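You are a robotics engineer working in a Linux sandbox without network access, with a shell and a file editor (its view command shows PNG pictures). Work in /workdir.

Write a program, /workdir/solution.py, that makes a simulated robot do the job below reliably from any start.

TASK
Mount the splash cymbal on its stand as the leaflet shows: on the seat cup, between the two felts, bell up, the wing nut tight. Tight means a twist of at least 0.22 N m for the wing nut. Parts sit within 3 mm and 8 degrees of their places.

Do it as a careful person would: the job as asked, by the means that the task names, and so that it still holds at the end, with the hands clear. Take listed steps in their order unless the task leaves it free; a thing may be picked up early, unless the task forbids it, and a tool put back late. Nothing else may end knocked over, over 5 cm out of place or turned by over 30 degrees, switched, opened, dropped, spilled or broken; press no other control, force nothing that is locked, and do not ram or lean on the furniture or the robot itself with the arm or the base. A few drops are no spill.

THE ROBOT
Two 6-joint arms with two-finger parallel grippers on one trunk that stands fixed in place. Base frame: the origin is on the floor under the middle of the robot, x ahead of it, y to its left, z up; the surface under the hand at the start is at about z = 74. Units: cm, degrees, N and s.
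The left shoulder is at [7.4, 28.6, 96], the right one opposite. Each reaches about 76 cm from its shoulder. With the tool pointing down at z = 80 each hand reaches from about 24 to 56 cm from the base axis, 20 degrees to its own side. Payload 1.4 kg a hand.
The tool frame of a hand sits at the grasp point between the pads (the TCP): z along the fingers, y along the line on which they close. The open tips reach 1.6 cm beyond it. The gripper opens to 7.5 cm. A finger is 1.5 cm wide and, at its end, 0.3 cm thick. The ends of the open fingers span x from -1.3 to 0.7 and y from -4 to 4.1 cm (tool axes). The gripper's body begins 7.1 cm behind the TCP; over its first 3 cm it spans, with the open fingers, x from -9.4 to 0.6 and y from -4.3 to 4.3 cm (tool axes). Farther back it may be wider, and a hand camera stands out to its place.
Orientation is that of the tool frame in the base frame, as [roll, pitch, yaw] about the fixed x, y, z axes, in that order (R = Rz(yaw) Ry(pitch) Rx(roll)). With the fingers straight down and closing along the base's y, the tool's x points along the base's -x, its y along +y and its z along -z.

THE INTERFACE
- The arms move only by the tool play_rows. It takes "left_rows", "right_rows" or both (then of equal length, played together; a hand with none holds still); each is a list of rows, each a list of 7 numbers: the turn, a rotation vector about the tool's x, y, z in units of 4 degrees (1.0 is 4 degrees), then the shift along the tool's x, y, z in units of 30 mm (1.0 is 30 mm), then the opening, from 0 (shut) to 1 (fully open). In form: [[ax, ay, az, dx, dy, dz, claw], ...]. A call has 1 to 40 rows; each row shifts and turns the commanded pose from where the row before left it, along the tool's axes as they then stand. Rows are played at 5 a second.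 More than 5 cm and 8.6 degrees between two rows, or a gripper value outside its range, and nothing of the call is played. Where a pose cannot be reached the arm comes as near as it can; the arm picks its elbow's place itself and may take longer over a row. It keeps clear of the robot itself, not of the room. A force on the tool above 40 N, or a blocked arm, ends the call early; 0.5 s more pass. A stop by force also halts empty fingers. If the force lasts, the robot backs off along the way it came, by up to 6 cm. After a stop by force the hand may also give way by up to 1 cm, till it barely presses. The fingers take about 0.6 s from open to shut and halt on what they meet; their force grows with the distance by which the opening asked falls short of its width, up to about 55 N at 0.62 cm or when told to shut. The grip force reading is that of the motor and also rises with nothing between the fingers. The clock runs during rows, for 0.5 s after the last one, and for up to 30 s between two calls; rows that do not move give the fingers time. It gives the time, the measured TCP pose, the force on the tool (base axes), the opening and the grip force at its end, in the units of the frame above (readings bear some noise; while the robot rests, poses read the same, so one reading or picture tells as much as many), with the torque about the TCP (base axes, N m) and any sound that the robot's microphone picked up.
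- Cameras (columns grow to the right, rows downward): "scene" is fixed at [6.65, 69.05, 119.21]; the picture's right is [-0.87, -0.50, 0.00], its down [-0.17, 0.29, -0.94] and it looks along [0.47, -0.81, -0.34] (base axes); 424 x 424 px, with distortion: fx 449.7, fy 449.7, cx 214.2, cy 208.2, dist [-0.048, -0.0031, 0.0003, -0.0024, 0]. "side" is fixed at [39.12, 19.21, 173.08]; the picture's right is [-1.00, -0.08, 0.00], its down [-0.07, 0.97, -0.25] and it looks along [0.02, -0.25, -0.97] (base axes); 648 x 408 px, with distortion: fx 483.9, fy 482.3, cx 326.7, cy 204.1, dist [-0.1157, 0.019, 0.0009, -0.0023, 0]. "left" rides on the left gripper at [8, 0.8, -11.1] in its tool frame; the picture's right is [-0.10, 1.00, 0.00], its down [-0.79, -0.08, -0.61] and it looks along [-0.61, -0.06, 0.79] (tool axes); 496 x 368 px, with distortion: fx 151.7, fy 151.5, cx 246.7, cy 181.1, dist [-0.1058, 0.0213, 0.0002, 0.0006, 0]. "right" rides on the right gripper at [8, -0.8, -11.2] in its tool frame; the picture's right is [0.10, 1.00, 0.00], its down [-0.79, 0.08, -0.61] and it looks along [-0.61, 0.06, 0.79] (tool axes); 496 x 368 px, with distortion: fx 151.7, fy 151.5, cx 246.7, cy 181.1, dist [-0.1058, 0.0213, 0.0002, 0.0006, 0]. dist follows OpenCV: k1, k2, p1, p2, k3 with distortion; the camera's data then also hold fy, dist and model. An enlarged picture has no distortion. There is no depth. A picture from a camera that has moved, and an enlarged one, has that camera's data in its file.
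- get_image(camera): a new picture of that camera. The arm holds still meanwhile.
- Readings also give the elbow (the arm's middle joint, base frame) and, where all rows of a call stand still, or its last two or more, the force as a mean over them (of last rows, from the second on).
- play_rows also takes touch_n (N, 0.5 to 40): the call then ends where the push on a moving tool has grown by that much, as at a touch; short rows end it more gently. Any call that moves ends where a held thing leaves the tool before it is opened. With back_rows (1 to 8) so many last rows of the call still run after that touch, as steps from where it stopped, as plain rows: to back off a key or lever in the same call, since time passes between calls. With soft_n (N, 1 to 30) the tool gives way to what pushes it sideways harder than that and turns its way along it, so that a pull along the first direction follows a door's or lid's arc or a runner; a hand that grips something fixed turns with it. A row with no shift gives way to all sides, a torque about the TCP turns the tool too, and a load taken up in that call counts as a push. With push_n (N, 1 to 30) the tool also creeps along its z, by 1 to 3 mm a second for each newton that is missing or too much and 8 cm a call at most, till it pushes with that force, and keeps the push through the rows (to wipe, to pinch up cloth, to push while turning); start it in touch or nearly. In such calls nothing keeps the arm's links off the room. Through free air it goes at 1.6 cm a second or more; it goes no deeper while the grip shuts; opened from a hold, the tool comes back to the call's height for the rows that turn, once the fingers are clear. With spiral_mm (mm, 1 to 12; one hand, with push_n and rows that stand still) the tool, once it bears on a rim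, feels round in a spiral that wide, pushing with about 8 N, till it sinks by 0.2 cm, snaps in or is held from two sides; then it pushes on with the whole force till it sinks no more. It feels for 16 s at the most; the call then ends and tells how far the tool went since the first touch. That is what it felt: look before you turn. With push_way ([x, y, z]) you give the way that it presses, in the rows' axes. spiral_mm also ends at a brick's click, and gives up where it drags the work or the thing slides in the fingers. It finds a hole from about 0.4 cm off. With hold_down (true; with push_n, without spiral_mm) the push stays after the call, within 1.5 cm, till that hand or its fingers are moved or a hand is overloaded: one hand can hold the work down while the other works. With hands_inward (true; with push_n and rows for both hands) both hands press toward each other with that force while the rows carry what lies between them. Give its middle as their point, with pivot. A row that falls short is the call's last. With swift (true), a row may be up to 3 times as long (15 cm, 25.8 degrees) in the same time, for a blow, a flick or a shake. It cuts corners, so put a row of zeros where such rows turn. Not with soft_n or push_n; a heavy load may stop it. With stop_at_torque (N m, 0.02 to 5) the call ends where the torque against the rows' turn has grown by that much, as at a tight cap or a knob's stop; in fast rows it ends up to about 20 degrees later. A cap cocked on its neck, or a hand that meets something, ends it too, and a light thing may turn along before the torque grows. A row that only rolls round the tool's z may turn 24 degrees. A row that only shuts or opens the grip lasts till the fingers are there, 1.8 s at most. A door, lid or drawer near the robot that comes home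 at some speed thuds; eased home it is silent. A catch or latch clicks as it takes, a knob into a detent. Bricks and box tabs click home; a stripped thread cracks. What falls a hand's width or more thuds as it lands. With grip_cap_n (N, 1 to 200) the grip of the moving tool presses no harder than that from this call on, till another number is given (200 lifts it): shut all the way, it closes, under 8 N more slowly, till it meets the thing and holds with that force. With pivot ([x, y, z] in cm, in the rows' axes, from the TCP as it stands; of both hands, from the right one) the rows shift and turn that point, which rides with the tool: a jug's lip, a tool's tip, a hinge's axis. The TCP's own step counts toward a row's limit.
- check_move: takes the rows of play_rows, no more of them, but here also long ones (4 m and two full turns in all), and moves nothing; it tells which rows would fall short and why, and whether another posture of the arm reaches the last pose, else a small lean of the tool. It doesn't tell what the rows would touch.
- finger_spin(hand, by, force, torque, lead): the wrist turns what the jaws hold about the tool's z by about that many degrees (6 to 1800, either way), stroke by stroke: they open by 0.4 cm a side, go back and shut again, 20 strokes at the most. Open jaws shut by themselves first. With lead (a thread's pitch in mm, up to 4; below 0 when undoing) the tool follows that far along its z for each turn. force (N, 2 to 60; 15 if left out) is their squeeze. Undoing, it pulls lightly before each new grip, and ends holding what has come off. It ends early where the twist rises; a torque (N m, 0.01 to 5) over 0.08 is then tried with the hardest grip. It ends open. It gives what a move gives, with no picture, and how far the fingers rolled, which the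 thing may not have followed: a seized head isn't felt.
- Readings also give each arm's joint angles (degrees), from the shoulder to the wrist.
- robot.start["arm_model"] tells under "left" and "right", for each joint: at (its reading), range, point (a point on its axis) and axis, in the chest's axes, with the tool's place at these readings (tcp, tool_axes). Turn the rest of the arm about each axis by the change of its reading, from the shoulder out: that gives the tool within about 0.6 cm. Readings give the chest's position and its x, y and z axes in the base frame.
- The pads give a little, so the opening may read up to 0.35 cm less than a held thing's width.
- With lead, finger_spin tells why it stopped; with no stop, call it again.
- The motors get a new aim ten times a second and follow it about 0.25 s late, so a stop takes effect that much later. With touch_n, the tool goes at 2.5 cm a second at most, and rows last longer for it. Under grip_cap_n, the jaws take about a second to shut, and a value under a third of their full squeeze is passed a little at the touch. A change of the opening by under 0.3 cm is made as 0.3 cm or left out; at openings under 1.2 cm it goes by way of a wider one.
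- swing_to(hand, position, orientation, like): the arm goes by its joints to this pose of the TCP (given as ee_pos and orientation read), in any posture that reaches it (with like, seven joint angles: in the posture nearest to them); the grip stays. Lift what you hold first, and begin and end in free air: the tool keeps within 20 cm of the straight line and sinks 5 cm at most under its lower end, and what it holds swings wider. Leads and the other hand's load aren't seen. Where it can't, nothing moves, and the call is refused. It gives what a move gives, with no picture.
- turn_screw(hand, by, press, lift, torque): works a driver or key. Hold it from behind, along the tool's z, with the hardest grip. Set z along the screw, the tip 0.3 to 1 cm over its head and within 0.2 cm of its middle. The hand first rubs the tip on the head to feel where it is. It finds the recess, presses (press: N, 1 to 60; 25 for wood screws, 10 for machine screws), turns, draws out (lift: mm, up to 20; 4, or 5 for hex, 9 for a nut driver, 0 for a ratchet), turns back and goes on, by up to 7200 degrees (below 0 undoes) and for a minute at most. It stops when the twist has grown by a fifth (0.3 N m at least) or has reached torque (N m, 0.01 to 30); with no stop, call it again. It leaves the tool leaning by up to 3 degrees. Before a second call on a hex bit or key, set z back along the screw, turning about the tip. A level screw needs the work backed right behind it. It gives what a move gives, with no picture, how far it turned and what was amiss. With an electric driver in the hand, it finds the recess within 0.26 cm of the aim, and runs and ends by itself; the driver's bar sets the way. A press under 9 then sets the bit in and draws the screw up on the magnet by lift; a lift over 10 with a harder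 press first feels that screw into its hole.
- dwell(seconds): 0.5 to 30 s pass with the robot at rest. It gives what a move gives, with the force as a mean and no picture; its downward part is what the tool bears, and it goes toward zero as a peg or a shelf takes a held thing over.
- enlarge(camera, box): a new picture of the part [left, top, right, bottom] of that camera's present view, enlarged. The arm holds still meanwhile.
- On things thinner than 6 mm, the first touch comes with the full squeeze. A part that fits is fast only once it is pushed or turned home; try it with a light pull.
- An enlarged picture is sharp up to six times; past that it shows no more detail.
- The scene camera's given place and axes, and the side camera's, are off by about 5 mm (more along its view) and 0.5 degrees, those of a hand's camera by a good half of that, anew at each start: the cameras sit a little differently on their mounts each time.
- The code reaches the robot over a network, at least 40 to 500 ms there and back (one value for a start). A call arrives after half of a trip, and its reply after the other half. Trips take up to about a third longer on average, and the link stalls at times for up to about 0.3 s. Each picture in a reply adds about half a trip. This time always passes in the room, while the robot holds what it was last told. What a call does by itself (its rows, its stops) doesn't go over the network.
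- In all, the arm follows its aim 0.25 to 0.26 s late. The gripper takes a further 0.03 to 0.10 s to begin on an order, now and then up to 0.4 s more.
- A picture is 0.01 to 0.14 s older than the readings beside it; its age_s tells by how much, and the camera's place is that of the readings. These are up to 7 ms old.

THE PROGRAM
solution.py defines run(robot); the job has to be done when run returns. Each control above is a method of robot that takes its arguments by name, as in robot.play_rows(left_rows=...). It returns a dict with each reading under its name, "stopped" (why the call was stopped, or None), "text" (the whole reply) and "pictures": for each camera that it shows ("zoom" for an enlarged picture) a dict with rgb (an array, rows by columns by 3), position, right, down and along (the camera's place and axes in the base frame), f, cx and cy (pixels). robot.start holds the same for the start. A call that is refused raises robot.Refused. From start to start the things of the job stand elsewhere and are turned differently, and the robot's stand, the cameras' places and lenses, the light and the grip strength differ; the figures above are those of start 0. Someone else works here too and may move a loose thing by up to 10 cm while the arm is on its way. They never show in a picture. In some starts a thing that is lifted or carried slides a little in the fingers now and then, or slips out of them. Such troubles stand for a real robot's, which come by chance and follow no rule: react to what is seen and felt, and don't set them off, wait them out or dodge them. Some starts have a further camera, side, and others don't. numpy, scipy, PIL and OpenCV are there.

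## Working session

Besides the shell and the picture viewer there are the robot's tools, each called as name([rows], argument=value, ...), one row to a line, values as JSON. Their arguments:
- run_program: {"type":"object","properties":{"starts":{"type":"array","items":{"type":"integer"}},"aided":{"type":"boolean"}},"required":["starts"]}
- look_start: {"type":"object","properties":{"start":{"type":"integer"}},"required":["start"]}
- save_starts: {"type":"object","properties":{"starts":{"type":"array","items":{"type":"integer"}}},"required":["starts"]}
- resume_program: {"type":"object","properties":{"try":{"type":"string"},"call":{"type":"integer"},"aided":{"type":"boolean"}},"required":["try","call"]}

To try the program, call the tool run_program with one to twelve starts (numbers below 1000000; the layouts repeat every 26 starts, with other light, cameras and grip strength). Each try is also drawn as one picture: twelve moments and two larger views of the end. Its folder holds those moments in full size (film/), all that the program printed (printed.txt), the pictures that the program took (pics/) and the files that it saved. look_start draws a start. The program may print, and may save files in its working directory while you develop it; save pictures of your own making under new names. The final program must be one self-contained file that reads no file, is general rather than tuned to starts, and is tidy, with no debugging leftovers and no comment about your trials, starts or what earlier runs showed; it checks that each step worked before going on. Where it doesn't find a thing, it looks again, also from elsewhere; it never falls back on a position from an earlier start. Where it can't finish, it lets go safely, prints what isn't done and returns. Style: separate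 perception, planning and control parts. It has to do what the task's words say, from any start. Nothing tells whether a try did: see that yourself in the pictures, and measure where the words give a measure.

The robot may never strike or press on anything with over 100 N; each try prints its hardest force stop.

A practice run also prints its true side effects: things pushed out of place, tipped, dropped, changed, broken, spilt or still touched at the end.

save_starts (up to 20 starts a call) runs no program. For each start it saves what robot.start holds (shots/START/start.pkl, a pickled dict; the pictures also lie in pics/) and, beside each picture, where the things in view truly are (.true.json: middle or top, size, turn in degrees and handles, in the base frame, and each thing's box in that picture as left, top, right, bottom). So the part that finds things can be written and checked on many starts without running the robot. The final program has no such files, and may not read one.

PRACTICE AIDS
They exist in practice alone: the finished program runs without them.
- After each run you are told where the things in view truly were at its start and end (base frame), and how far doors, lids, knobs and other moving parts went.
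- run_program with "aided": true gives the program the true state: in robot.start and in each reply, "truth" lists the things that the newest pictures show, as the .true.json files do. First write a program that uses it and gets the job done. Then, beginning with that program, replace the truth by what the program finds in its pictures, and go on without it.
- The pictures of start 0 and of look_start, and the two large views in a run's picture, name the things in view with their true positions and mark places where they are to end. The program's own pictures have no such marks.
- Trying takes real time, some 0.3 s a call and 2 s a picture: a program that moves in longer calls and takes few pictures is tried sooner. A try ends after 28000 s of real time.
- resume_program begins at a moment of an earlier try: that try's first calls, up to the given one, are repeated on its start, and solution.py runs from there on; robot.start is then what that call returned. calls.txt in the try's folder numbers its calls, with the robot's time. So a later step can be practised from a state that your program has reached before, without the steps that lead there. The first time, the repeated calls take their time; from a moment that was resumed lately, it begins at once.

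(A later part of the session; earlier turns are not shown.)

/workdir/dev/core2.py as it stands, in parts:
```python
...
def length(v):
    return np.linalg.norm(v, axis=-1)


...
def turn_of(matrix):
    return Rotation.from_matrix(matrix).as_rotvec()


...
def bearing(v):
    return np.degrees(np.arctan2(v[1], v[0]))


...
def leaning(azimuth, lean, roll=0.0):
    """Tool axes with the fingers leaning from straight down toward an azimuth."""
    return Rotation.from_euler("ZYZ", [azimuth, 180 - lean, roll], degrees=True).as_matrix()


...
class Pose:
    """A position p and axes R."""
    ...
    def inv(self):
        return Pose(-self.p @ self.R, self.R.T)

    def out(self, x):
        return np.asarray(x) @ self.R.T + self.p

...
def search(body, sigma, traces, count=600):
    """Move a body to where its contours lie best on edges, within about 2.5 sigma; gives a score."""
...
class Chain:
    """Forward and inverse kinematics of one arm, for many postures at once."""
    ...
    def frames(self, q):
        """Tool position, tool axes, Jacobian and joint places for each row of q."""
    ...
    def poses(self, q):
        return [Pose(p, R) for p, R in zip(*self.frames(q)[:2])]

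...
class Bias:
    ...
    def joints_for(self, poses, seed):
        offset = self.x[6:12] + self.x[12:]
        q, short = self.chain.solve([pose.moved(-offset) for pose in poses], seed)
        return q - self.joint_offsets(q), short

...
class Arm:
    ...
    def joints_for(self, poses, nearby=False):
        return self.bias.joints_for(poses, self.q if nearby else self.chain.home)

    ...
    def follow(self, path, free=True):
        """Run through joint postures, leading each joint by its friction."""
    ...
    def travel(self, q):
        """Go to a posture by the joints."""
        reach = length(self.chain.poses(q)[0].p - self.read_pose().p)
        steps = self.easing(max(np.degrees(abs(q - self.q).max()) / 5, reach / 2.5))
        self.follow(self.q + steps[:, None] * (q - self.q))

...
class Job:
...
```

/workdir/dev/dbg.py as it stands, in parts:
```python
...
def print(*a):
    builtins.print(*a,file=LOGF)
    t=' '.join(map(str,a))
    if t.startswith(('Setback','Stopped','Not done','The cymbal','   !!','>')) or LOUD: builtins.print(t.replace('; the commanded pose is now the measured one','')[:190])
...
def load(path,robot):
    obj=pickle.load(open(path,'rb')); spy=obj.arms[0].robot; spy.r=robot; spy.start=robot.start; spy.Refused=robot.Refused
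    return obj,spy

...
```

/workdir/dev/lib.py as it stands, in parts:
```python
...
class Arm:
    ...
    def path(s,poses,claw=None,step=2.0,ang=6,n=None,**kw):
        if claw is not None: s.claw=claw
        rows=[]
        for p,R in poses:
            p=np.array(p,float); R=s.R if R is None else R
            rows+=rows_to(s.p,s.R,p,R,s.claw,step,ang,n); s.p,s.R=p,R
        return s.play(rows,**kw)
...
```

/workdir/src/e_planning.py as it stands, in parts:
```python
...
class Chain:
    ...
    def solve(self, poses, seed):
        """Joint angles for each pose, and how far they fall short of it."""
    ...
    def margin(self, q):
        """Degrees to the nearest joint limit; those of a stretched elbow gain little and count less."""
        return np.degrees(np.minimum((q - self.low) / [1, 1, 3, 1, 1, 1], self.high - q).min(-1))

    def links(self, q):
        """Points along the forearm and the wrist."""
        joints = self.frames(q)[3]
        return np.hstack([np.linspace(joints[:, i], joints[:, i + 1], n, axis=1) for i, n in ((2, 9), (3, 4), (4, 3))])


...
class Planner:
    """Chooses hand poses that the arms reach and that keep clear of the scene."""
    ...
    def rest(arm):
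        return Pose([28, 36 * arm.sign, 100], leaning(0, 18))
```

```bash
cd /workdir; cat dev/build.py dev/dbg.py dev/x_short.py dev/x_cfg.py dev/x_drop.py dev/t_plan.py dev/res.sh dev/lib2.py dev/ov.py dev/ed.py
```

```text
import sys,glob
src=''.join(open(f).read() for f in sorted(glob.glob('/workdir/src/*.py')))
open('/workdir/dev/core2.py','w').write(src)
for extra in sys.argv[1:]: src+='\n'+open(f'/workdir/dev/{extra}.py').read()
open('/workdir/solution.py','w').write(src.rstrip()+'\n')
compile(src,'solution.py','exec')
# ---- development harness ----
import pickle, sys, os
np.set_printoptions(precision=2,suppress=True,linewidth=170)
import builtins
LOGF=open('log.txt','a',buffering=1)
def print(*a):
    builtins.print(*a,file=LOGF)
    t=' '.join(map(str,a))
    if t.startswith(('Setback','Stopped','Not done','The cymbal','   !!','>')) or LOUD: builtins.print(t.replace('; the commanded pose is now the measured one','')[:190])
LOUD=False
class Spy:
    def __init__(s,robot): s.r=robot; s.start=robot.start; s.n=0; s.truth={}; s.Refused=robot.Refused; s.note(robot.start)
    def note(s,r):
        seen={}
        for t in r.get('truth') or []: seen.setdefault(t['name'],[]).append(t)
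        s.truth.update(seen)
    def __getattr__(s,k):
        if k.startswith('__') or k=='r': raise AttributeError(k)
        f=getattr(s.r,k)
        def g(**kw):
            r=f(**kw); s.n+=1; s.note(r)
            if k not in('get_image','enlarge'):
                extra=[l for l in r['text'].split('\n') if l and not l.startswith(('time_s','left_','right_','chest','right joints','left joints','stops so far')) and 'stops so far' not in l]
                if extra or r['stopped']: print('   !!',s.n,str(extra)[:300])
            return r
        return g
    def __getstate__(s): return dict(n=s.n,truth=s.truth)
    def __setstate__(s,d): s.__dict__.update(d)
    def T(s,name): return ' '.join(f"{t['centre']} yaw{t['yaw']} tilt{t['tilt']}" for t in s.truth.get(name,[]))
def overlay(view, traces, scale=2):
    im = cv2.resize((255*(view.rgb[..., ::-1]/255)**.75).astype(np.uint8), None, fx=scale, fy=scale, interpolation=cv2.INTER_CUBIC)
    for t in traces:
        if t.view is not view: continue
        for u, g in zip(t.uv, getattr(t, 'good', np.ones(len(t.uv), bool))):
            cv2.circle(im, (int(((u[0] + .5) * scale - .5) * 16), int(((u[1] + .5) * scale - .5) * 16)), 7, (0, 255, 0) if g else (255, 0, 255), -1, cv2.LINE_AA, 4)
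    return im
LAST=[]; NSAVE=[0]
_refine=refine
def refine(*a,**k):
    r=_refine(*a,**k); LAST[:]=r[0]; return r
def shot(tag,views=None,traces=None):
    traces=LAST if traces is None else traces
    views=views or list({id(t.view):t.view for t in traces}.values())
    os.makedirs('ov',exist_ok=True)
    for v in views:
        NSAVE[0]+=1; cv2.imwrite(f'ov/{NSAVE[0]:03d}_{tag}.jpg',overlay(v,traces),[1,90])
Pose.__repr__=lambda s:f'{s.p} t{np.degrees(np.arcsin(s.R[:2,2]))}'
def state(a,tag=''):
    print(f'#{a.robot.n}',tag,a.side[0],a.pose.p,'lag',a.aim.p-a.read_pose().p,'F',a.reading('wrist_force'),'T',a.reading('torque'),'w',a.width,a.reading('grasp_force'))
class Pk(pickle.Pickler):
    def reducer_override(s,o):
        if isinstance(o,Kind): return (eval,('__import__("builtins").DEVG["%s"]'%{'stand':'STAND','seat cup':'CUP','felt':'FELT','cymbal':'CYMBAL','wing nut':'NUT'}[o.name],))
        if isinstance(o,type) and globals().get(o.__name__) is o: return (eval,('__import__("builtins").DEVG["%s"]'%o.__name__,))
        return NotImplemented
import builtins; builtins.DEVG=globals()
def save(obj,spy,tag):
    for a in obj.arms: a.reply={k:v for k,v in a.reply.items() if k!='pictures'}
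    Pk(open(f'state_{spy.n}_{tag}.pkl','wb')).dump(obj); print('saved',spy.n,tag)
def load(path,robot):
    obj=pickle.load(open(path,'rb')); spy=obj.arms[0].robot; spy.r=robot; spy.start=robot.start; spy.Refused=robot.Refused
    return obj,spy

NAMES={'seat cup':'seat cup','wing nut':'wing nut','felt':'cymbal felt','cymbal':'splash cymbal','stand':'cymbal stand'}
SPY=[None]
def al(P): return f'az{bearing(P.R[:,2]):.0f} l{np.degrees(np.arccos(-P.R[2,2])):.0f}'
def log(*a): print(f'#{SPY[0].n}',*a)
def tru(p):
    T=SPY[0].truth.get(NAMES[p.kind.name])
    if not T: return ''
    t=min(T,key=lambda t:length(np.array(t['centre'])-p.middle)); return f"| truth {t['centre']} y{t['yaw']} t{t['tilt']}"
def hook(cls,name,after=None,before=None):
    f=getattr(cls,name)
    def g(*a,**k):
        c=before(*a,**k) if before else None
        r=f(*a,**k)
        if after: after(r,c,*a,**k)
        return r
    setattr(cls,name,g)
BEST=[0]
hook(Scene,'best_of',lambda r,c,*a:BEST.__setitem__(0,r))
def _find(r,c,s,p,a,w): log('find',p.kind.name,a.side[0],r,f'{BEST[0]:.2f}',*[t.tint() for t in LAST if t.thing is p],p.middle,f't{p.pose.tilt():.0f} y{bearing(p.pose.R[:,0]):.0f}',tru(p)); shot('find_'+p.kind.name,traces=s.traces([LAST[0].view],[p]) if LAST else []); (not r) and shot('findwide',[w],[])
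hook(Scene,'find',_find)
hook(Scene,'find_board',lambda r,c,s,v:(log('board',r,s.board.pose.p,f'{bearing(s.board.pose.R[:,0]):.1f} {agreement(LAST):.2f}'),shot('board')))
def _look(r,c,s,a):
    b,t=agreement(LAST,s.board),agreement(LAST,s.stand); d=a.pose.minus(c)
    if b<.62 or t<.4 or length(d[:3])>.5 or VERB: log('look',a.side[0],f'board {b:.2f} stand {t:.2f} d',d[:3],np.degrees(d[3:])); shot('look',[r])
hook(Scene,'look',_look,lambda s,a:a.pose)
hook(Scene,'confirm',lambda r,c,s,p,a,w:(log('confirm',p.kind.name,a.side[0],al(a.pose),r,f'{agreement(LAST):.2f}',p.pose.p-c.p,f't{p.pose.tilt():.0f}',[t.tint() for t in LAST]),shot('confirm')),lambda s,p,a,w:p.pose)
def _gauge(r,c,s,p,arms,groups=None):
    log('gauge',p.kind.name,r>=GLIMPSED,f'{agreement(LAST,p):.2f} rod {agreement(LAST,s.stand):.2f} hole',p.hole-s.on_rod(ROD_TOP),f't{p.pose.tilt():.1f} y{bearing(p.pose.R[:,0]):.0f} d',p.pose.p-c.p,tru(p),'tint',*[t.tint() for t in LAST if t.thing is p])
    if len(arms)>1 or agreement(LAST,p)<.6 or VERB: shot('gauge',[v for v in {id(t.view):t.view for t in LAST}.values() if v.f[0]>160])
hook(Scene,'gauge',_gauge,lambda s,p,*a:p.pose)
hook(Arm,'take',lambda r,c,a,p:log('take',r,'w',a.width,'F',a.reading('wrist_force'),'off',c),lambda a,p:a.pose.into(p.hold)-p.grip.pad)
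hook(Job,'lower',lambda r,c,j,a:log('lower',r,al(a.pose),'F',a.reading('wrist_force'),'w',a.width))
hook(Job,'engage',lambda r,c,j,a:log('engage',r,RISE))
TW=[]; RISE=[0]
hook(Arm,'move',lambda r,c,a,*x,**k:RISE.__setitem__(0,round(float(a.pose.p[2]-c),2)),lambda a,*x,**k:a.pose.p[2])
hook(Arm,'press',lambda r,c,a,*x:TW.append((a.reading('torque')[2],*a.reading('wrist_force'))))
def _screw(r,c,j,a,g):
    T=np.array(TW); log('screw',a.side[0],r,c,'->',al(a.pose),'w',a.width,'T',T[:,0],'Fz',T[-1,3],f'lat {length(T[:,1:3]).max():.1f}',SPY[0].T('cymbal stand')); TW.clear()
hook(Job,'screw',_screw,lambda j,a,g:al(a.pose))
def _step(j,step,*a):
    if SAVE: save(j,SPY[0],step.__name__+(str(j.scene.parts.index(a[0])) if a else ''))
hook(Job,'persevere',None,_step)
FL=[]
hook(Arm,'follow',lambda r,c,a,path,free=True:FL.append(dict(n=SPY[0].n,side=a.side,q0=c[0],aim0=c[1],x=c[2],path=np.array(path),aim=a.aim_q,q=a.q,dir=a.direction,free=free,J=a.chain.frames(a.q)[2][0],load=a.load and a.load.kind.name,F=a.reading('wrist_force'),T=a.reading('torque'))),lambda a,*x,**k:(a.q,a.aim_q,a.friction.centre.copy()))
def peek(a,tag,x=None):
    w=wide_view(a); p=a.load; v=close_view(a,w,a.pose.out([0,0,1]),3.6); shot(tag,[v],[Trace(v,p,[a.hand])] if p else [])
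def _lifted(r,c,j,a,p,P):
    if p.grip is not p.kind.grip: peek(a,'lifted'); log('lifted',a.width,tru(p))
hook(Job,'fetch',_lifted)
def _bo(j,a,k):
    if a.load and a.load.known and a.pose.p[2]<80: peek(a,'down'); log('down',al(a.pose),a.width,a.load.middle,f't{a.load.pose.tilt():.0f}',tru(a.load),a.reading('wrist_force'))
hook(Job,'back_off',None,_bo)
def _lg(j):
    for a in j.arms:
        if a.load and not a.load.known:
            wide_view(a); [wide_view(o) for o in j.arms if o is not a]
            print('> lost',a.load.kind.name,'at',a.load.middle,'w',a.width,'from',a.load.origin,'stand',j.scene.stand.pose.p[:2],'now',SPY[0].T(NAMES[a.load.kind.name]))
hook(Job,'let_go',None,_lg)
VERB=False; SAVE=True
_run=run
def run(robot):
    SPY[0]=Spy(robot); _run(SPY[0]); pickle.dump(FL,open('follow.pkl','wb')); log('end',SPY[0].r.dwell(seconds=.5)['time_s'])
def resume(robot,path):
    job,SPY[0]=load(path,robot); return job

def _short(self,nut):
    self.mount(nut); self.tight=True
Job.fasten=_short
DROPS={0:1,1:2,3:2,4:5}; SEED=1

# own test drops: the fingers are opened on purpose between the pick place and the rod
DROPS=globals().get('DROPS',{0:2,1:2,3:3,4:3})
_thread=Job.thread; DR=[None]; LEFT=dict(DROPS)
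def _thread2(self,arm,part):
    i=self.scene.parts.index(part)
    if DR[0] is None: DR[0]=np.random.default_rng(int(abs(arm.robot.start['right_ee_pos'][0]*1000+arm.robot.start['pictures']['left']['f']*100))+globals().get('SEED',0))
    if LEFT.get(i,0)>0:
        LEFT[i]-=1; rg=DR[0]; r=rg.uniform(*globals().get('RANGE',(0.3,8))); H=self.planner.threading(arm,part.kind,arm.pose,part.pose)[0]
        d=yawed((-95 if arm.side=='right' and i!=2 else 90)+rg.uniform(-35,35)*(i!=2 or .3))[:,0]*r
        self.go(arm,H.shifted(d+rg.uniform(0,1.5)*UP)); self.scene.look(arm); arm.play([[0,0,0,0,0,0,part.grip.opening/7.5]]*5); arm.claw=part.grip.opening/7.5
        part.known=False; self.budget=0; print(f'> DROP {part.kind.name} r {r:.1f} from',part.middle); raise Setback('test drop')
    return _thread(self,arm,part)
Job.thread=_thread2
def _persevere(self,step,*a):
    self.budget=0; _step(self,step,*a)
    while True:
        try: self.let_go(); return step(*a)
        except Setback as e:
            print(f'Setback: {e}.'); self.budget+=1
            if self.budget>=6: raise
Job.persevere=_persevere
import sys,json,glob,pickle,time; sys.path.insert(0,'/workdir/dev')
from core2 import *
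np.set_printoptions(precision=1,suppress=True,linewidth=170)
class Rb: pass
def setq(a,q):
    a.q=q; a.bias.advance(q); a.place_hand(a.bias.true_poses(q)[0])
def setw(a,w): a.reply=dict(a.reply); a.reply[a.side+'_width']=w; a.hand.solids=hand_solids(w)
def make(k):
    r=Rb(); r.start=pickle.load(open(f'/workdir/shots/{k}/start.pkl','rb')); job=Job(r); sc=job.scene
    T={}
    for f in glob.glob(f'/workdir/shots/{k}/pics/*.true.json'):
        d=json.load(open(f)); d=d['things'] if isinstance(d,dict) else d
        for t in d:
            if not any(np.allclose(t['centre'],u['centre'],atol=.3) for u in T.setdefault(t['name'],[])): T[t['name']].append(t)
    S=np.array([*T['cymbal stand'][0]['centre'][:2],BOARD_Z]); sc.board.pose=Pose(S); sc.stand.pose=Pose(S); sc.stand.known=True
    fe=sorted(T['cymbal felt'],key=lambda t:length(np.array(t['centre'][:2])-S[:2]))
    for p,t in zip(sc.parts,[T['seat cup'][0],fe[0],T['splash cymbal'][0],fe[1],T['wing nut'][0]]):
        p.pose=Pose([*t['centre'][:2],BOARD_Z+(PEG_HEIGHT if p.kind is CYMBAL else 0)],yawed(t['yaw'])); p.known=True; p.origin=p.pose.p
    sc.note(sc.cymbal)
    for a in job.arms: setq(a,a.joints_for([Pose([30,18*a.sign,99],leaning(-10*a.sign,18))])[0][0])
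    return job
def go(job,a,P):
    t=time.time(); r=job.planner.route(a,P); c=job.planner.crowding(a,np.array([a.q,*r])) if r else 0
    if r: setq(a,r[-1])
    return f'[{len(r)} c{c:.1f} {time.time()-t:.1f}s]'
def al(P): return f'az {bearing(P.R[:,2]):.0f} lean {np.degrees(np.arccos(-P.R[2,2])):.0f}'
if __name__=='__main__':
  for k in map(int,sys.argv[1:]):
    job=make(k); sc=job.scene; pl=job.planner; print('start',k,sc.stand.pose.p,[pl.margins(a,[pl.post(a),pl.rest(a)]) for a in job.arms],len(list(pl.viewpoints(sc.stand))))
    for p in sc.parts:
      try:
        t=time.time(); a,P=pl.taking(p); t=time.time()-t; o=sc.other(a); s=go(job,o,pl.rest(o) if pl.across(a,p.hold) else pl.post(o)); setw(a,p.grip.opening); s+=go(job,a,way_in(p.kind,P)[0])
        m=pl.margins(a,[P])[0]; room=pl.room(hand_solids(p.grip.opening)+[HAND_CAMERA],way_in(p.kind,P),p).min()
        setq(a,a.joints_for([P])[0][0]); a.load=p; p.pose=p.gripped(a.pose); setw(a,sum(p.grip.widths)/2); setq(a,a.joints_for([P.shifted(5*UP)])[0][0])
        H,half=pl.threading(a,p.kind,a.pose,p.pose); s+=go(job,a,H); s+=go(job,o,pl.post(o)); s+=f' gap {pl.arm_room(a,hand_solids(a.width)+[HAND_CAMERA,Hull(a.pose.into(p.points()))],a.q[None])[0]:.1f}'
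        print(f'   {p.kind.name:9s}',a.side,al(P),f'm {m:.0f} room {room:.1f} {t:.1f}s ->',al(H),half,s)
        setq(a,a.joints_for([job.holding(a,-p.kind.depth)])[0][0]); a.unload(); p.pose=Pose(sc.on_rod(p.seat),p.pose.R); p.mounted=True; setw(a,p.grip.opening); setq(a,a.joints_for([way_in(p.kind,a.pose)[0]])[0][0])
      except Setback as e: print('   FAIL',p.kind.name,e); a.load=None
    p.pose=Pose(sc.on_rod(16.6)); a,*r=pl.strokes(p); print('   strokes',a.side,r,go(job,sc.other(a),pl.rest(sc.other(a))),go(job,a,astride(p,r[1]+45,r[0]).shifted(2.5*UP)))
#!/bin/bash
# res.sh RUN_START CALL [extras]
f=$(ls /workdir/runs/$1/state_$2_*.pkl | head -1); echo "STATE='$f'" > /workdir/dev/x_state.py; shift; shift; python3 /workdir/dev/build.py dbg x_state x_res "$@"; echo $f
import sys,pickle,glob,json,time,os; sys.path.insert(0,'/workdir/dev')
from PIL import Image
exec(open('/workdir/dev/core2.py').read()); os.chdir('/tmp'); exec(open('/workdir/dev/dbg.py').read()); LOUD=True
def pic(f):
    d=json.load(open(f[:-4]+'.json')); d['rgb']=np.array(Image.open(f).convert('RGB')); return d
class Z: n=0; truth={}
SPY[0]=Z()
import sys,glob,os; sys.path.insert(0,'/workdir/dev')
from mont import mont
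r=sys.argv[1].split('_'); d=sorted(glob.glob(f'/workdir/runs/{int(r[0]):03d}_'+(f'start{r[1]}' if len(r)>1 else '*')))[0]
fs=sorted(glob.glob(d+'/ov/*.jpg')); a=sys.argv[2] if len(sys.argv)>2 else ':'
print(len(fs))
if a[0].isalpha(): fs=[f for f in fs if a in os.path.basename(f)][-12:]
else: fs=eval('fs['+a+']') if ':' in a else [fs[int(i)] for i in a.split(',')]
cols=int(sys.argv[3]) if len(sys.argv)>3 else 3; w=int(sys.argv[4]) if len(sys.argv)>4 else 496
mont(fs,cols,w=w,h=w*368//496)
import glob
def sub(tag,old,new,count=1):
    f,=glob.glob(f'/workdir/src/{tag}_*.py'); s=open(f).read()
    assert s.count(old)==count,(tag,s.count(old),old[:80]); open(f,'w').write(s.replace(old,new))
def between(tag,a,b,new):
    f,=glob.glob(f'/workdir/src/{tag}_*.py'); s=open(f).read()
    assert s.count(a)==1,(tag,s.count(a),a); i=s.index(a); j=s.index(b,i+len(a)) if b else len(s); open(f,'w').write(s[:i]+new+s[j:])
```

```bash
cd /workdir; cp -r src dev/src_032; grep -v "saved" runs/032_start1/log.txt | tail -50 | cut -c1-220
```

```text
#1255 take True w 1.74 F [0.9, -0.7, -0.9] off [0.07 0.05 0.03]
#1258 lifted 1.74 | truth [54.1, -16.1, 79.9] y78.0 t0
#1264 down az61 l48 1.74 [ 54.72 -16.24  76.05] t0 | truth [53.9, -16.2, 76.2] y78.0 t2 [-2.3, -0.5, 0.2]
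#1270 find wing nut r True 0.77 [-0.15 -0.11] [ 54.63 -16.24  76.05] t1 y79 | truth [53.9, -16.3, 76.1] y78.0 t0
Setback: the wing nut does not stay upright.
#1274 confirm wing nut r az50 l49 True 0.76 [0.09 0.16 0.02] t1 [array([-0.15, -0.1 ], dtype=float32)]
#1279 take True w 1.77 F [-0.6, -0.5, 0.7] off [0.06 0.04 0.12]
#1282 lifted 1.77 | truth [53.9, -16.4, 79.7] y63.0 t1
#1289 down az65 l49 1.77 [ 54.79 -16.07  76.1 ] t0 | truth [54.0, -16.3, 76.1] y78.0 t1 [-0.4, 0.4, 1.5]
#1294 find wing nut r True 0.78 [-0.15 -0.1 ] [ 54.69 -16.23  76.05] t0 y77 | truth [54.0, -16.3, 76.1] y78.0 t0
#1298 confirm wing nut r az50 l49 True 0.79 [-0.01  0.05  0.06] t1 [array([-0.15, -0.1 ], dtype=float32)]
#1302 take True w 1.74 F [-0.2, -0.3, 1.9] off [0.16 0.   0.09]
#1305 lifted 1.74 | truth [53.8, -16.1, 79.8] y70.0 t0
#1311 down az52 l49 1.74 [ 54.88 -16.06  76.11] t0 | truth [54.2, -15.9, 76.1] y70.0 t1 [-1.8, -0.4, -0.4]
#1316 find wing nut r True 0.78 [-0.15 -0.09] [ 54.93 -15.9   76.06] t1 y72 | truth [54.2, -15.9, 76.1] y70.0 t0
#1320 confirm wing nut r az59 l49 True 0.79 [-0.03  0.14  0.01] t1 [array([-0.12, -0.07], dtype=float32)]
#1324 take True w 1.74 F [0.0, 0.0, 1.5] off [ 0.04 -0.01  0.06]
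#1327 lifted 1.74 | truth [54.1, -15.9, 79.8] y76.0 t2
#1333 down az59 l49 1.74 [ 54.63 -16.13  76.04] t0 | truth [53.9, -16.1, 76.1] y76.0 t1 [-1.6, 1.3, 1.9]
#1339 find wing nut r True 0.76 [-0.14 -0.08] [ 54.61 -16.11  76.06] t1 y78 | truth [53.9, -16.1, 76.1] y76.0 t0
#1343 confirm wing nut r az50 l49 True 0.81 [0.06 0.14 0.02] t1 [array([-0.15, -0.1 ], dtype=float32)]
#1347 take True w 1.74 F [-1.4, -1.4, 1.0] off [0.13 0.08 0.12]
#1350 lifted 1.74 | truth [53.6, -16.0, 79.8] y69.0 t1
#1358 down az51 l48 1.77 [ 54.75 -16.07  76.06] t0 | truth [54.0, -16.1, 76.1] y69.0 t1 [-0.9, 0.2, 0.2]
#1363 find wing nut r True 0.76 [-0.16 -0.11] [ 54.75 -16.1   76.06] t1 y71 | truth [54.0, -16.1, 76.1] y69.0 t0
Setback: the wing nut does not stay upright.
#1367 confirm wing nut r az60 l49 True 0.75 [-0.01  0.01  0.02] t0 [array([-0.13, -0.09], dtype=float32)]
#1370 take True w 1.8 F [0.9, 0.3, 0.7] off [0.16 0.01 0.12]
#1373 lifted 1.8 | truth [53.9, -16.2, 79.8] y71.0 t2
#1380 down az58 l48 1.8 [ 54.77 -16.08  76.05] t0 | truth [54.0, -16.2, 76.1] y71.0 t1 [-1.0, 0.3, -0.1]
#1385 find wing nut r True 0.78 [-0.16 -0.1 ] [ 54.82 -16.16  76.04] t1 y71 | truth [54.0, -16.2, 76.1] y71.0 t0
#1389 confirm wing nut r az50 l49 True 0.79 [-0.03  0.06  0.07] t1 [array([-0.15, -0.09], dtype=float32)]
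#1393 take True w 1.71 F [-0.1, 0.5, 0.8] off [ 0.12 -0.1   0.18]
#1396 lifted 1.71 | truth [53.9, -16.2, 79.7] y72.0 t0
#1403 down az52 l50 1.71 [ 54.69 -16.04  76.06] t0 | truth [54.0, -15.9, 76.1] y72.0 t1 [1.0, 0.2, 0.9]
#1408 find wing nut r True 0.77 [-0.15 -0.09] [ 54.77 -15.87  76.04] t1 y74 | truth [54.0, -15.9, 76.1] y72.0 t0
#1412 confirm wing nut r az60 l49 True 0.80 [-0.05  0.09  0.04] t1 [array([-0.08, -0.07], dtype=float32)]
#1417 take True w 1.74 F [0.1, 0.5, 0.4] off [0.01 0.02 0.1 ]
#1420 lifted 1.74 | truth [53.8, -15.9, 79.9] y76.0 t2
#1427 down az58 l49 1.74 [ 54.79 -16.04  76.12] t1 | truth [54.0, -16.2, 76.2] y76.0 t1 [-0.2, 0.3, 0.6]
#1433 find wing nut r True 0.76 [-0.14 -0.08] [ 54.73 -16.14  76.03] t1 y78 | truth [54.0, -16.2, 76.1] y76.0 t0
#1437 confirm wing nut r az59 l49 True 0.76 [0.02 0.14 0.04] t1 [array([-0.15, -0.1 ], dtype=float32)]
#1440 take True w 1.77 F [-1.2, -0.5, 0.5] off [0.14 0.02 0.05]
#1443 lifted 1.77 | truth [53.7, -16.1, 79.8] y78.0 t0
#1450 down az61 l49 1.77 [ 54.87 -16.07  76.09] t0 | truth [54.1, -16.1, 76.1] y78.0 t1 [-1.3, -0.4, 0.0]
#1456 find wing nut r True 0.74 [-0.14 -0.08] [ 54.78 -16.26  76.11] t0 y77 | truth [54.1, -16.1, 76.1] y78.0 t0
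Setback: the wing nut does not stay upright.
Stopped: the wing nut does not stay upright.
Not done: the wing nut is not mounted, the wing nut is not tight.
#1458 end 2073.9
```

```bash
cd /workdir; grep -v "saved" runs/032_start6/log.txt | tail -40 | cut -c1-320
```

```text
#527 confirm wing nut r az-14 l18 True 0.83 [ 0.21 -0.02 -0.15] t89 [array([0.08, 0.09], dtype=float32)]
#530 take True w 1.39 F [-0.5, 1.1, 3.1] off [-0.08  0.01 -0.05]
#533 lifted 1.39 | truth [32.5, -15.1, 79.8] y-14.0 t90
#537 look r board 1.00 stand 0.17 d [ 0.08 -0.17 -0.06] [-0.14  0.11  0.03]
   !! 538 ["right hand out of reach, approached as far as the arm can: row 2 (row 2: the arm would meet the robot's body; short by 0.5 cm and 0.0 degrees)"]
Setback: a pose was out of reach.
#541 look r board 0.93 stand 0.17 d [-0.03 -0.05 -0.07] [-0.14  0.09  0.09]
   !! 542 ["right hand out of reach, approached as far as the arm can: row 3 (row 3: the arm would meet the robot's body; short by 1.0 cm and 0.0 degrees)"]
Setback: a pose was out of reach.
#545 look r board 1.00 stand 0.17 d [-0.05  0.09 -0.05] [-0.03  0.04  0.1 ]
   !! 546 ["right hand out of reach, approached as far as the arm can: row 3 (row 3: the arm would meet the robot's body; short by 0.9 cm and 0.0 degrees)"]
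Setback: a pose was out of reach.
#549 look r board 0.91 stand 0.28 d [-0.04 -0.   -0.06] [-0.12  0.04  0.12]
   !! 550 ["right hand out of reach, approached as far as the arm can: row 3 (row 3: the arm would meet the robot's body; short by 1.1 cm and 0.0 degrees)"]
Setback: a pose was out of reach.
#553 look r board 1.00 stand 0.28 d [ 0.07 -0.03  0.03] [-0.05  0.    0.03]
   !! 554 ["right hand out of reach, approached as far as the arm can: row 2 (row 2: the arm would meet the robot's body; short by 0.5 cm and 0.0 degrees)"]
Setback: a pose was out of reach.
Stopped: a pose was out of reach.
#557 look r board 0.93 stand 0.17 d [-0.01 -0.1  -0.05] [-0.1   0.07  0.05]
   !! 558 ["right hand out of reach, approached as far as the arm can: row 3 (row 3: the arm would meet the robot's body; short by 0.8 cm and 0.0 degrees)"]
Setback: a pose was out of reach.
#561 look r board 0.98 stand 0.25 d [ 0.02 -0.1  -0.05] [-0.08  0.04 -0.05]
   !! 562 ["right hand out of reach, approached as far as the arm can: row 2 (row 2: the arm would meet the robot's body; short by 0.5 cm and 0.0 degrees)"]
Setback: a pose was out of reach.
#565 look r board 0.91 stand 0.20 d [-0.06  0.11 -0.06] [-0.03  0.03  0.11]
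   !! 566 ["right hand out of reach, approached as far as the arm can: row 2 (row 2: the arm would meet the robot's body; short by 0.4 cm and 0.0 degrees)"]
Setback: a pose was out of reach.
#569 look r board 1.00 stand 0.25 d [0.02 0.02 0.  ] [-0.05 -0.    0.08]
   !! 570 ["right hand out of reach, approached as far as the arm can: row 3 (row 3: the arm would meet the robot's body; short by 1.1 cm and 0.0 degrees)"]
Setback: a pose was out of reach.
#573 look r board 0.92 stand 0.15 d [-0.05  0.02 -0.05] [-0.08  0.04  0.14]
   !! 574 ["right hand out of reach, approached as far as the arm can: row 3 (row 3: the arm would meet the robot's body; short by 0.5 cm and 0.0 degrees)"]
Setback: a pose was out of reach.
#577 look r board 0.91 stand 0.23 d [ 0.07 -0.12  0.01] [-0.07  0.01 -0.02]
   !! 578 ["right hand out of reach, approached as far as the arm can: row 3 (row 3: the arm would meet the robot's body; short by 0.7 cm and 0.0 degrees)"]
Setback: a pose was out of reach.
Stopped: a pose was out of reach.
Not done: the wing nut is not mounted, the wing nut is not tight.
#578 end 711.3
```

```bash
cd /workdir; sed -n 533,545p runs/032_start6/calls.txt | cut -c1-400; grep -l "meet the robot" runs/*/log.txt runs/*/printed.txt 2>/dev/null; grep -h "out of reach" runs/*/log.txt | sed 's/.*row [0-9]*: //' | sed 's/short by.*//' | sort | uniq -c; python3 - <<'E'
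import pickle,sys,numpy as np
sys.path.insert(0,'dev')
from core2 import *
np.set_printoptions(precision=1,suppress=True,linewidth=170)
FL=pickle.load(open('runs/032_start6/follow.pkl','rb'))
st=pickle.load(open('shots/6/start.pkl','rb'))
ch=Chain(st,'right')
for f in FL:
    if 528<=f['n']<=548 and f['side']=='right':
        P=ch.poses(f['q'])[0]; print(f['n'],np.degrees(f['q']),P.p,bearing(P.R[:,2]),np.degrees(np.arccos(-P.R[2,2])), ch.frames(f['q'])[3][0][2:5])
E
```

```text
533 660.0 s enlarge
534 661.4 s play_rows
535 666.6 s play_rows
536 668.6 s play_rows
537 668.7 s get_image
538 669.8 s play_rows
539 671.1 s play_rows
540 672.4 s play_rows
541 672.4 s get_image
542 673.7 s play_rows
543 675.1 s play_rows
544 676.5 s play_rows
545 676.6 s get_image
runs/032_start6/log.txt
runs/032_start6/printed.txt
     11 Setback: a pose was out of reach.
      2 Stopped: a pose was out of reach.
     11 the arm would meet the robot's body; 
528 [ 32.9  19.  130.2  17.8 102.1  46. ] [ 32.1 -13.6  78.6] -10.79604678782376 17.69606928508872 [[ 14.9 -24.3 121. ]
 [ 29.8 -14.7 103. ]
 [ 34.4 -11.7  96.7]]
529 [ 32.7  21.3 130.8  15.  101.8  45.8] [ 32.1 -13.6  77.4] -10.223820166770537 17.483382701011895 [[ 15.8 -23.8 120.6]
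 [ 29.9 -14.7 101.8]
 [ 34.5 -11.7  95.5]]
531 [ 32.6  14.5 127.6  24.9 101.9  45.8] [ 32.2 -13.7  81.5] -10.476969378304188 17.530812370443446 [[ 13.3 -25.4 121.6]
 [ 29.9 -14.7 105.9]
 [ 34.6 -11.7  99.6]]
535 [ 63.   13.6 142.5   1.4 147.2 -22.7] [ 30.9 -13.9  86.3] -13.055366148808831 59.95511489469187 [[  9.7 -22.7 121.7]
 [ 16.7  -9.  101.7]
 [ 19.7  -3.2  96.4]]
536 [ 63.4  26.7 144.7 -13.6 147.3 -23.7] [ 30.7 -14.   80.9] -12.972869346806755 59.95709464868664 [[ 12.2 -17.6 119.6]
 [ 16.5  -9.   96.3]
 [ 19.4  -3.3  90.9]]
540 [ 64.1  27.  143.2 -13.  148.5 -22.2] [ 30.9 -13.2  81.3] -12.54741817009338 61.219596275488875 [[ 12.1 -17.4 119.5]
 [ 16.5  -8.4  96.4]
 [ 19.4  -2.5  91.1]]
544 [ 63.6  26.3 144.4 -12.3 148.  -23.5] [ 30.7 -14.1  81.3] -13.386218364239797 60.48424374323452 [[ 12.1 -17.7 119.7]
 [ 16.5  -8.9  96.5]
 [ 19.3  -3.1  91.1]]
548 [ 63.   26.2 143.5 -12.8 147.1 -23.3] [ 31.1 -13.5  81.3] -12.753011940469909 60.024354817921704 [[ 12.2 -17.8 119.7]
 [ 16.9  -8.7  96.7]
 [ 19.8  -2.9  91.4]]
```

```bash
cd /workdir; ls runs/032_start6/film | head -20; cat dev/reach.py | head -30
```

```text
00_0s.png
01_25s.png
02_65s.png
03_90s.png
04_125s.png
05_161s.png
06_227s.png
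07_281s.png
08_388s.png
09_494s.png
10_652s.png
11_711s.png
from kin import *
import pickle
np.set_printoptions(precision=0,suppress=True,linewidth=200)
st=pickle.load(open('../shots/1/start.pkl','rb'))
K=Kin(st,'right');L=Kin(st,'left')
def best(k,p,R):
    b=None
    for s in ([0,40,80,0,90,0],[0,70,90,-50,90,90],[0,70,90,-50,90,-90],[0,70,60,0,30,0],[0,70,60,0,150,0]):
        q=np.radians(s); q[0]=0.3
        q,e=k.ik(np.array(p,float),R,q)
        if e<.01:
            m=np.degrees(np.minimum(q-k.lim[:,0],k.lim[:,1]-q).min())
            if b is None or m>b[0]: b=(m,np.degrees(q))
    return b
if __name__=='__main__':
  for Y in [(45,15),(50,10),(50,25),(40,25),(40,15)]:
    for roll in (90,-90):
      for pitch in (0,8):
        s=f'pick {Y} roll {roll} down {pitch}: '
        for az in range(-105,1,15):
            p=np.array([*Y,80.8])-6.3*np.array([np.cos(np.radians(az)),np.sin(np.radians(az)),0])
            b=best(L,p,tool(az,90-pitch,roll)); s+=f' {az}:'+('--' if b is None else f'{b[0]:.0f}')
        print(s)
  for Y in [(45,-3),(50,-8),(50,7),(40,7)]:
    for roll in (90,-90):
      for z in (93,89):
        s=f'place {Y} roll {roll} z {z}: '
        for az in range(-120,1,15):
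            p=np.array([*Y,z])-6.3*np.array([np.cos(np.radians(az)),np.sin(np.radians(az)),0])
            b=best(L,p,tool(az,97,roll)); s+=f' {az}:'+('--' if b is None else f'{b[0]:.0f}')
```

```bash
cd /workdir; cat > dev/x_trunk.py <<'E'
def run(robot):
    import pickle,re
    job=Job(robot); rg=np.random.default_rng(1); out=[]
    for arm in job.arms[::-1]:
        job.arms and arm.travel(arm.joints_for([Planner.rest(arm)])[0][0])
    arm=job.arms[0]
    arm.travel(arm.joints_for([Pose([38,-18,92],leaning(0,20))])[0][0])
    n=0
    while n<140:
        P=Pose([rg.uniform(22,36),rg.uniform(-25,12),rg.uniform(78,100)],leaning(rg.uniform(-90,90),rg.uniform(10,88),rg.choice([0,0,-90,90,rg.uniform(-180,180)])))
        q,short=arm.chain.solve([P],arm.chain.home)
        if short[0]>.02 or arm.chain.margin(q)[0]<2: continue
        L=arm.chain.links(q)[0]
        if length(L[:,:2]).min()>21: continue
        path=np.linspace(arm.q,q[0],41)[1:]
        keep=arm.aim
        rows=[]; 
        for a in arm.chain.poses(path):
            step=arm.aim.inv()@a; arm.aim=a
            rows.append([*map(float,np.degrees(turn_of(step.R))/4),*map(float,step.p/3),1.0])
        arm.aim=keep
        try: r=robot.check_move(right_rows=rows)
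        except robot.Refused as e: print('ref',e); n+=1; continue
        n+=1; out.append((path,r['text']))
        if n<6: print(r['text'][:600])
    pickle.dump(out,open('trunk.pkl','wb'))
E
python3 dev/build.py x_trunk
```

```text
(no output)
```

run_program(starts=[6], aided=true)

```text
start 6: the program ran to its end; ended at 25 s after 143 calls; force stops 0; side effects: none; picture: runs/033_start6/film.png
truly, at the start (base frame, cm): seat cup middle [37.0, -6.3, 76.7], turned -19.0 degrees; cymbal felt middle [45.0, -5.5, 75.5], turned -90.0 degrees; splash cymbal middle [40.0, 25.0, 80.4], turned -90.0 degrees; cymbal felt middle [42.6, -15.4, 75.5], turned 73.0 degrees; wing nut middle [35.0, -14.0, 76.1], turned -65.0 degrees; cymbal stand middle [40.0, 7.0, 83.3], turned -90.0 degrees; grey parts board middle [40.0, 7.0, 77.8], turned -90.0 degrees
truly, at the end (base frame, cm): seat cup middle [37.0, -6.3, 76.7], turned -19.0 degrees; cymbal felt middle [45.0, -5.5, 75.5], turned -90.0 degrees; splash cymbal middle [40.0, 25.0, 80.4], turned -90.0 degrees; cymbal felt middle [42.6, -15.4, 75.5], turned 73.0 degrees; wing nut middle [35.0, -14.0, 76.1], turned -65.0 degrees; cymbal stand middle [40.0, 7.0, 83.3], turned -90.0 degrees; grey parts board middle [40.0, 7.0, 77.8], turned -90.0 degrees; leaflet middle [73.0, -0.6, 87.3], turned -91.0 degrees; address label middle [36.3, 74.0, 81.5], turned -90.0 degrees
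right hand would fall short: row 40 (row 40: the arm would meet the robot's body; short by 0.5 cm and 3.0 degrees; no clear posture reaches the last pose from here; it does with the tool turned by [-11.0, -1.0, -10.0] degrees about the base axes)
every row is in reach
right hand would fall short: row 40 (row 40: the arm would meet the robot's body; short by 0.7 cm and 3.0 degrees; no clear posture reaches the last pose from here; it does with the tool turned by [-6.0, 10.0, 9.0] degrees about the base axes)
right hand would fall short: row 30, 31, 32, 33, 34, 35, 36, 37, 38, 39 (row 30: the arm would meet the robot's body; short by 0.4 cm and 1.0 degrees; no clear posture reaches the last pose from here; it does with the tool turned by [3.0, 26.0, -14.0] degrees about the base axes)
every row is in reach
```

```bash
cd /workdir; cat > dev/t_trunk.py <<'E'
import pickle,sys,re,numpy as np
sys.path.insert(0,'dev')
from core2 import *
np.set_printoptions(precision=1,suppress=True,linewidth=200)
D=pickle.load(open('runs/033_start6/trunk.pkl','rb'))
st=pickle.load(open('shots/6/start.pkl','rb')); ch=Chain(st,'right')
ok=[];bad=[]
for path,t in D:
    m=re.search(r"\(row (\d+): ([^;]*);",t)
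    if not m: ok+=list(path[::4]); ok.append(path[-1]); continue
    k=int(m.group(1))
    if 'body' not in m.group(2): print(m.group(2)); continue
    bad.append(path[k-1]); ok+=list(path[:max(k-3,1):4])
ok,bad=np.array(ok),np.array(bad); print(len(ok),len(bad))
pickle.dump((ok,bad),open('/tmp/trunk.pkl','wb'))
for q in bad[:70]:
    J=ch.frames(q)[3][0]; P=ch.poses(q)[0]; L=ch.links(q)[0]; i=length(L[:,:2]).argmin()
    print(np.degrees(q),'min r',round(length(L[i,:2]),1),i,L[i],'minx',L[9:,0].min().round(1),'cam',P.out([9,0,-12]),'mot',P.out([-8,0,-9]))
E
python3 dev/t_trunk.py
```

```text
1432 39
[ 61.4  24.1 161.  -55.9 102.4 -51.4] min r 19.7 12 [17.9 -8.2 93.6] minx 14.0 cam [ 24.9 -18.8  82.6] mot [19.4 -3.1 87.2]
[ 63.3  36.4 154.7 -74.3  95.1 -87.4] min r 18.9 11 [17.  -8.2 92.2] minx 14.5 cam [ 31.  -11.   86.6] mot [18.1  0.4 85.3]
[ 52.9  21.7 122.8  41.8 122.4  88.8] min r 22.9 4 [ 18.9 -13.  112.3] minx 24.7 cam [16.2 -1.9 85.7] mot [ 29.6 -10.7  92.2]
[ 69.8  -2.9 146.   17.2 112.  -94.3] min r 16.0 12 [ 15.1  -5.2 100.8] minx 13.0 cam [ 27.4 -13.  100.4] mot [14.3 -6.1 91.4]
[ 64.2  34.8  96.4  61.2 132.2  97.7] min r 18.5 3 [ 17.1  -7.1 113.3] minx 23.2 cam [16.1  6.2 86.4] mot [29.  -0.4 95.8]
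[ 61.8  -5.6 147.9  15.8 143.3  53. ] min r 19.5 11 [ 17.1  -9.3 103. ] minx 15.1 cam [ 12.5 -12.3  86.2] mot [ 24.6 -11.9  98.4]
[ 64.8  37.   96.3  39.8 134.9  74.2] min r 18.3 2 [ 16.   -8.9 114. ] minx 23.0 cam [17.2  7.4 84.6] mot [31.   4.7 94.5]
[ 62.    6.6 157.5 -47.1 135.   18.6] min r 19.4 11 [ 16.9  -9.6 100.4] minx 14.2 cam [17.5 -9.  82.8] mot [25.5 -6.6 97.9]
[ 61.7  23.2 116.7  25.  121.9  60.1] min r 19.6 4 [ 16.7 -10.1 112.8] minx 21.6 cam [14.1  0.7 86.8] mot [29.8 -0.  94.1]
[ 65.5  45.5  88.2  57.4  96.7 -74.1] min r 18.0 1 [ 15.8  -8.6 112.9] minx 23.2 cam [33.5 -1.8 92.4] mot [20.6  8.1 86.7]
[ 51.5   9.1 138.8   5.  122.6  37. ] min r 23.4 6 [ 18.3 -14.6 108.9] minx 21.2 cam [ 16.3 -10.2  85.7] mot [31.  -8.2 94.6]
[ 72.1  51.7 116.1 -63.4 167.   83.2] min r 15.0 3 [ 14.3  -4.5 103.9] minx 16.4 cam [24.1 21.  82.9] mot [26.   4.9 88.7]
[ 59.5  -4.  157.2 -15.4  94.1 -70.6] min r 20.5 11 [ 17.1 -11.2 101.3] minx 14.4 cam [ 27.7 -18.7  92. ] mot [17.7 -4.7 92.7]
[ 66.2  18.4 145.3  26.8 141.6  -5.6] min r 17.6 11 [16.  -7.5 93.9] minx 15.3 cam [ 13.4 -24.4  92.6] mot [ 21.1 -10.2  86.4]
[ 59.9  27.7 130.   66.3 134.4  -9. ] min r 20.3 5 [ 17.8  -9.6 106.6] minx 19.3 cam [ 16.7 -21.  101.6] mot [ 21.6 -13.   87. ]
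[ 55.8  10.8 135.3  23.5 128.1  98.1] min r 21.8 6 [ 17.8 -12.7 109.2] minx 20.4 cam [17.1 -0.2 86.4] mot [ 27.5 -11.8  93.8]
[ 70.2  30.9 102.9  42.8 128.3  81.7] min r 15.8 4 [ 15.   -5.1 112.3] minx 18.7 cam [11.3  7.  86.7] mot [26.1  3.8 94.9]
[ 73.6  32.1 149.5 -59.6 134.4 -59.8] min r 14.3 11 [13.6 -4.2 93.4] minx 12.1 cam [ 22.7 -14.1  86.6] mot [18.9  2.7 87.3]
[ 78.1  45.1 116.  -30.  155.5 -46.3] min r 12.1 4 [ 11.7  -3.1 104. ] minx 13.1 cam [20.  -3.7 86.1] mot [21.2 13.5 86.8]
[ 68.9  36.  138.3 -31.4 154.1 -28.7] min r 16.4 8 [15.3 -5.8 93.6] minx 15.3 cam [ 19.3 -15.   83.6] mot [24.6  1.2 85.7]
[ 69.4  25.4 124.3  10.3 111.  -33.6] min r 16.2 6 [ 15.4  -5.2 106.3] minx 16.9 cam [ 22.4 -11.   89.4] mot [20.6  6.1 88.5]
[ 66.   25.2 145.2 -59.6  87.8 -85.3] min r 17.7 10 [16.6 -6.2 97.1] minx 15.5 cam [32.1 -3.8 91.3] mot [17.6  5.6 91.8]
[ 67.3  46.3 101.7  33.2 152.4  53.9] min r 17.1 2 [ 15.9  -6.4 109.8] minx 21.1 cam [17.1 -1.2 77.7] mot [29.4  4.8 88.2]
[ 65.5  32.3  98.5  59.8 140.3  90.6] min r 17.9 3 [ 16.2  -7.7 114. ] minx 22.0 cam [16.   3.9 86.5] mot [28.7  0.1 97.5]
[ 67.  -32.7 157.9  34.3 138.  -16.8] min r 18.9 12 [ 12.8 -13.9 103.5] minx 10.4 cam [ 12.3 -30.7  97.4] mot [ 18.  -14.4  97.8]
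[ 82.2  49.1  91.7  57.7 162.8  19.3] min r 10.1 3 [ 10.   -0.8 107.6] minx 11.8 cam [12.6 -4.7 89.8] mot [19.4 11.2 88.9]
[ 70.3  27.4 137.8 -41.1 145.1  21.5] min r 15.8 8 [14.8 -5.4 97.3] minx 14.8 cam [17.4 -1.3 79.1] mot [25.1  2.4 94.1]
[ 70.   20.6 133.2  -3.2 115.3 -41. ] min r 15.9 7 [ 14.7  -6.1 103.8] minx 15.4 cam [ 23.1 -12.2  89.6] mot [19.9  4.7 89.4]
[ 47.7  14.7 130.9  39.2 129.2  80.3] min r 24.7 4 [ 18.2 -16.6 113.1] minx 24.5 cam [16.5 -7.6 85.7] mot [ 29.9 -15.   93.6]
[ 58.3  -5.6 152.7 -11.5 110.3  18.7] min r 20.9 11 [ 18.1 -10.4 103.3] minx 15.3 cam [ 13.4 -13.5  86.6] mot [25.  -6.4 97.2]
[ 65.   23.5 165.5 -69.2 149.7  23.7] min r 18.2 12 [15.7 -9.2 94.8] minx 12.2 cam [ 16.  -11.5  77.3] mot [ 23.2 -10.5  93. ]
[ 64.1  30.7 118.2  25.4 147.   83.2] min r 18.5 4 [ 16.7  -8.1 109.8] minx 20.5 cam [17.7  1.8 79.7] mot [28.6 -2.6 92.4]
[ 64.   49.3 128.6 -62.3 136.6 -61.4] min r 18.6 3 [ 16.8  -7.9 104.1] minx 18.7 cam [28.6 -9.9 82.3] mot [28.   7.2 84.1]
[ 68.   17.5 150.3 -51.  139.2  13.1] min r 16.8 11 [15.9 -5.4 98.6] minx 13.9 cam [17.3 -6.1 81.1] mot [24.2 -1.7 96.3]
[ 71.2   0.5 147.8 -29.2 142.8  20.1] min r 15.4 11 [ 14.3  -5.6 104.6] minx 12.5 cam [15.3 -5.5 87. ] mot [ 22.6  -2.4 102.3]
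[ 71.3  20.3 140.5  -4.9 124.8 -32.8] min r 15.4 10 [14.7 -4.4 97.9] minx 14.0 cam [ 19.8 -16.2  88.6] mot [19.4  1.  87.4]
[ 61.3  25.2 116.7  22.2 135.1  57. ] min r 19.7 4 [ 17.1  -9.7 112.1] minx 21.9 cam [16.9 -0.4 84.4] mot [30.8 -0.4 94.6]
[ 81.6  42.8  93.2  72.3 150.5  31.8] min r 10.4 3 [ 10.1  -2.4 110.3] minx 12.1 cam [10.1 -6.6 93.4] mot [19.3  7.9 92.1]
[ 58.6  24.9 114.9  29.9 126.2  72.2] min r 20.8 4 [ 18.2 -10.1 112.5] minx 23.5 cam [16.7  1.9 86. ] mot [31.3 -2.5 94. ]
```

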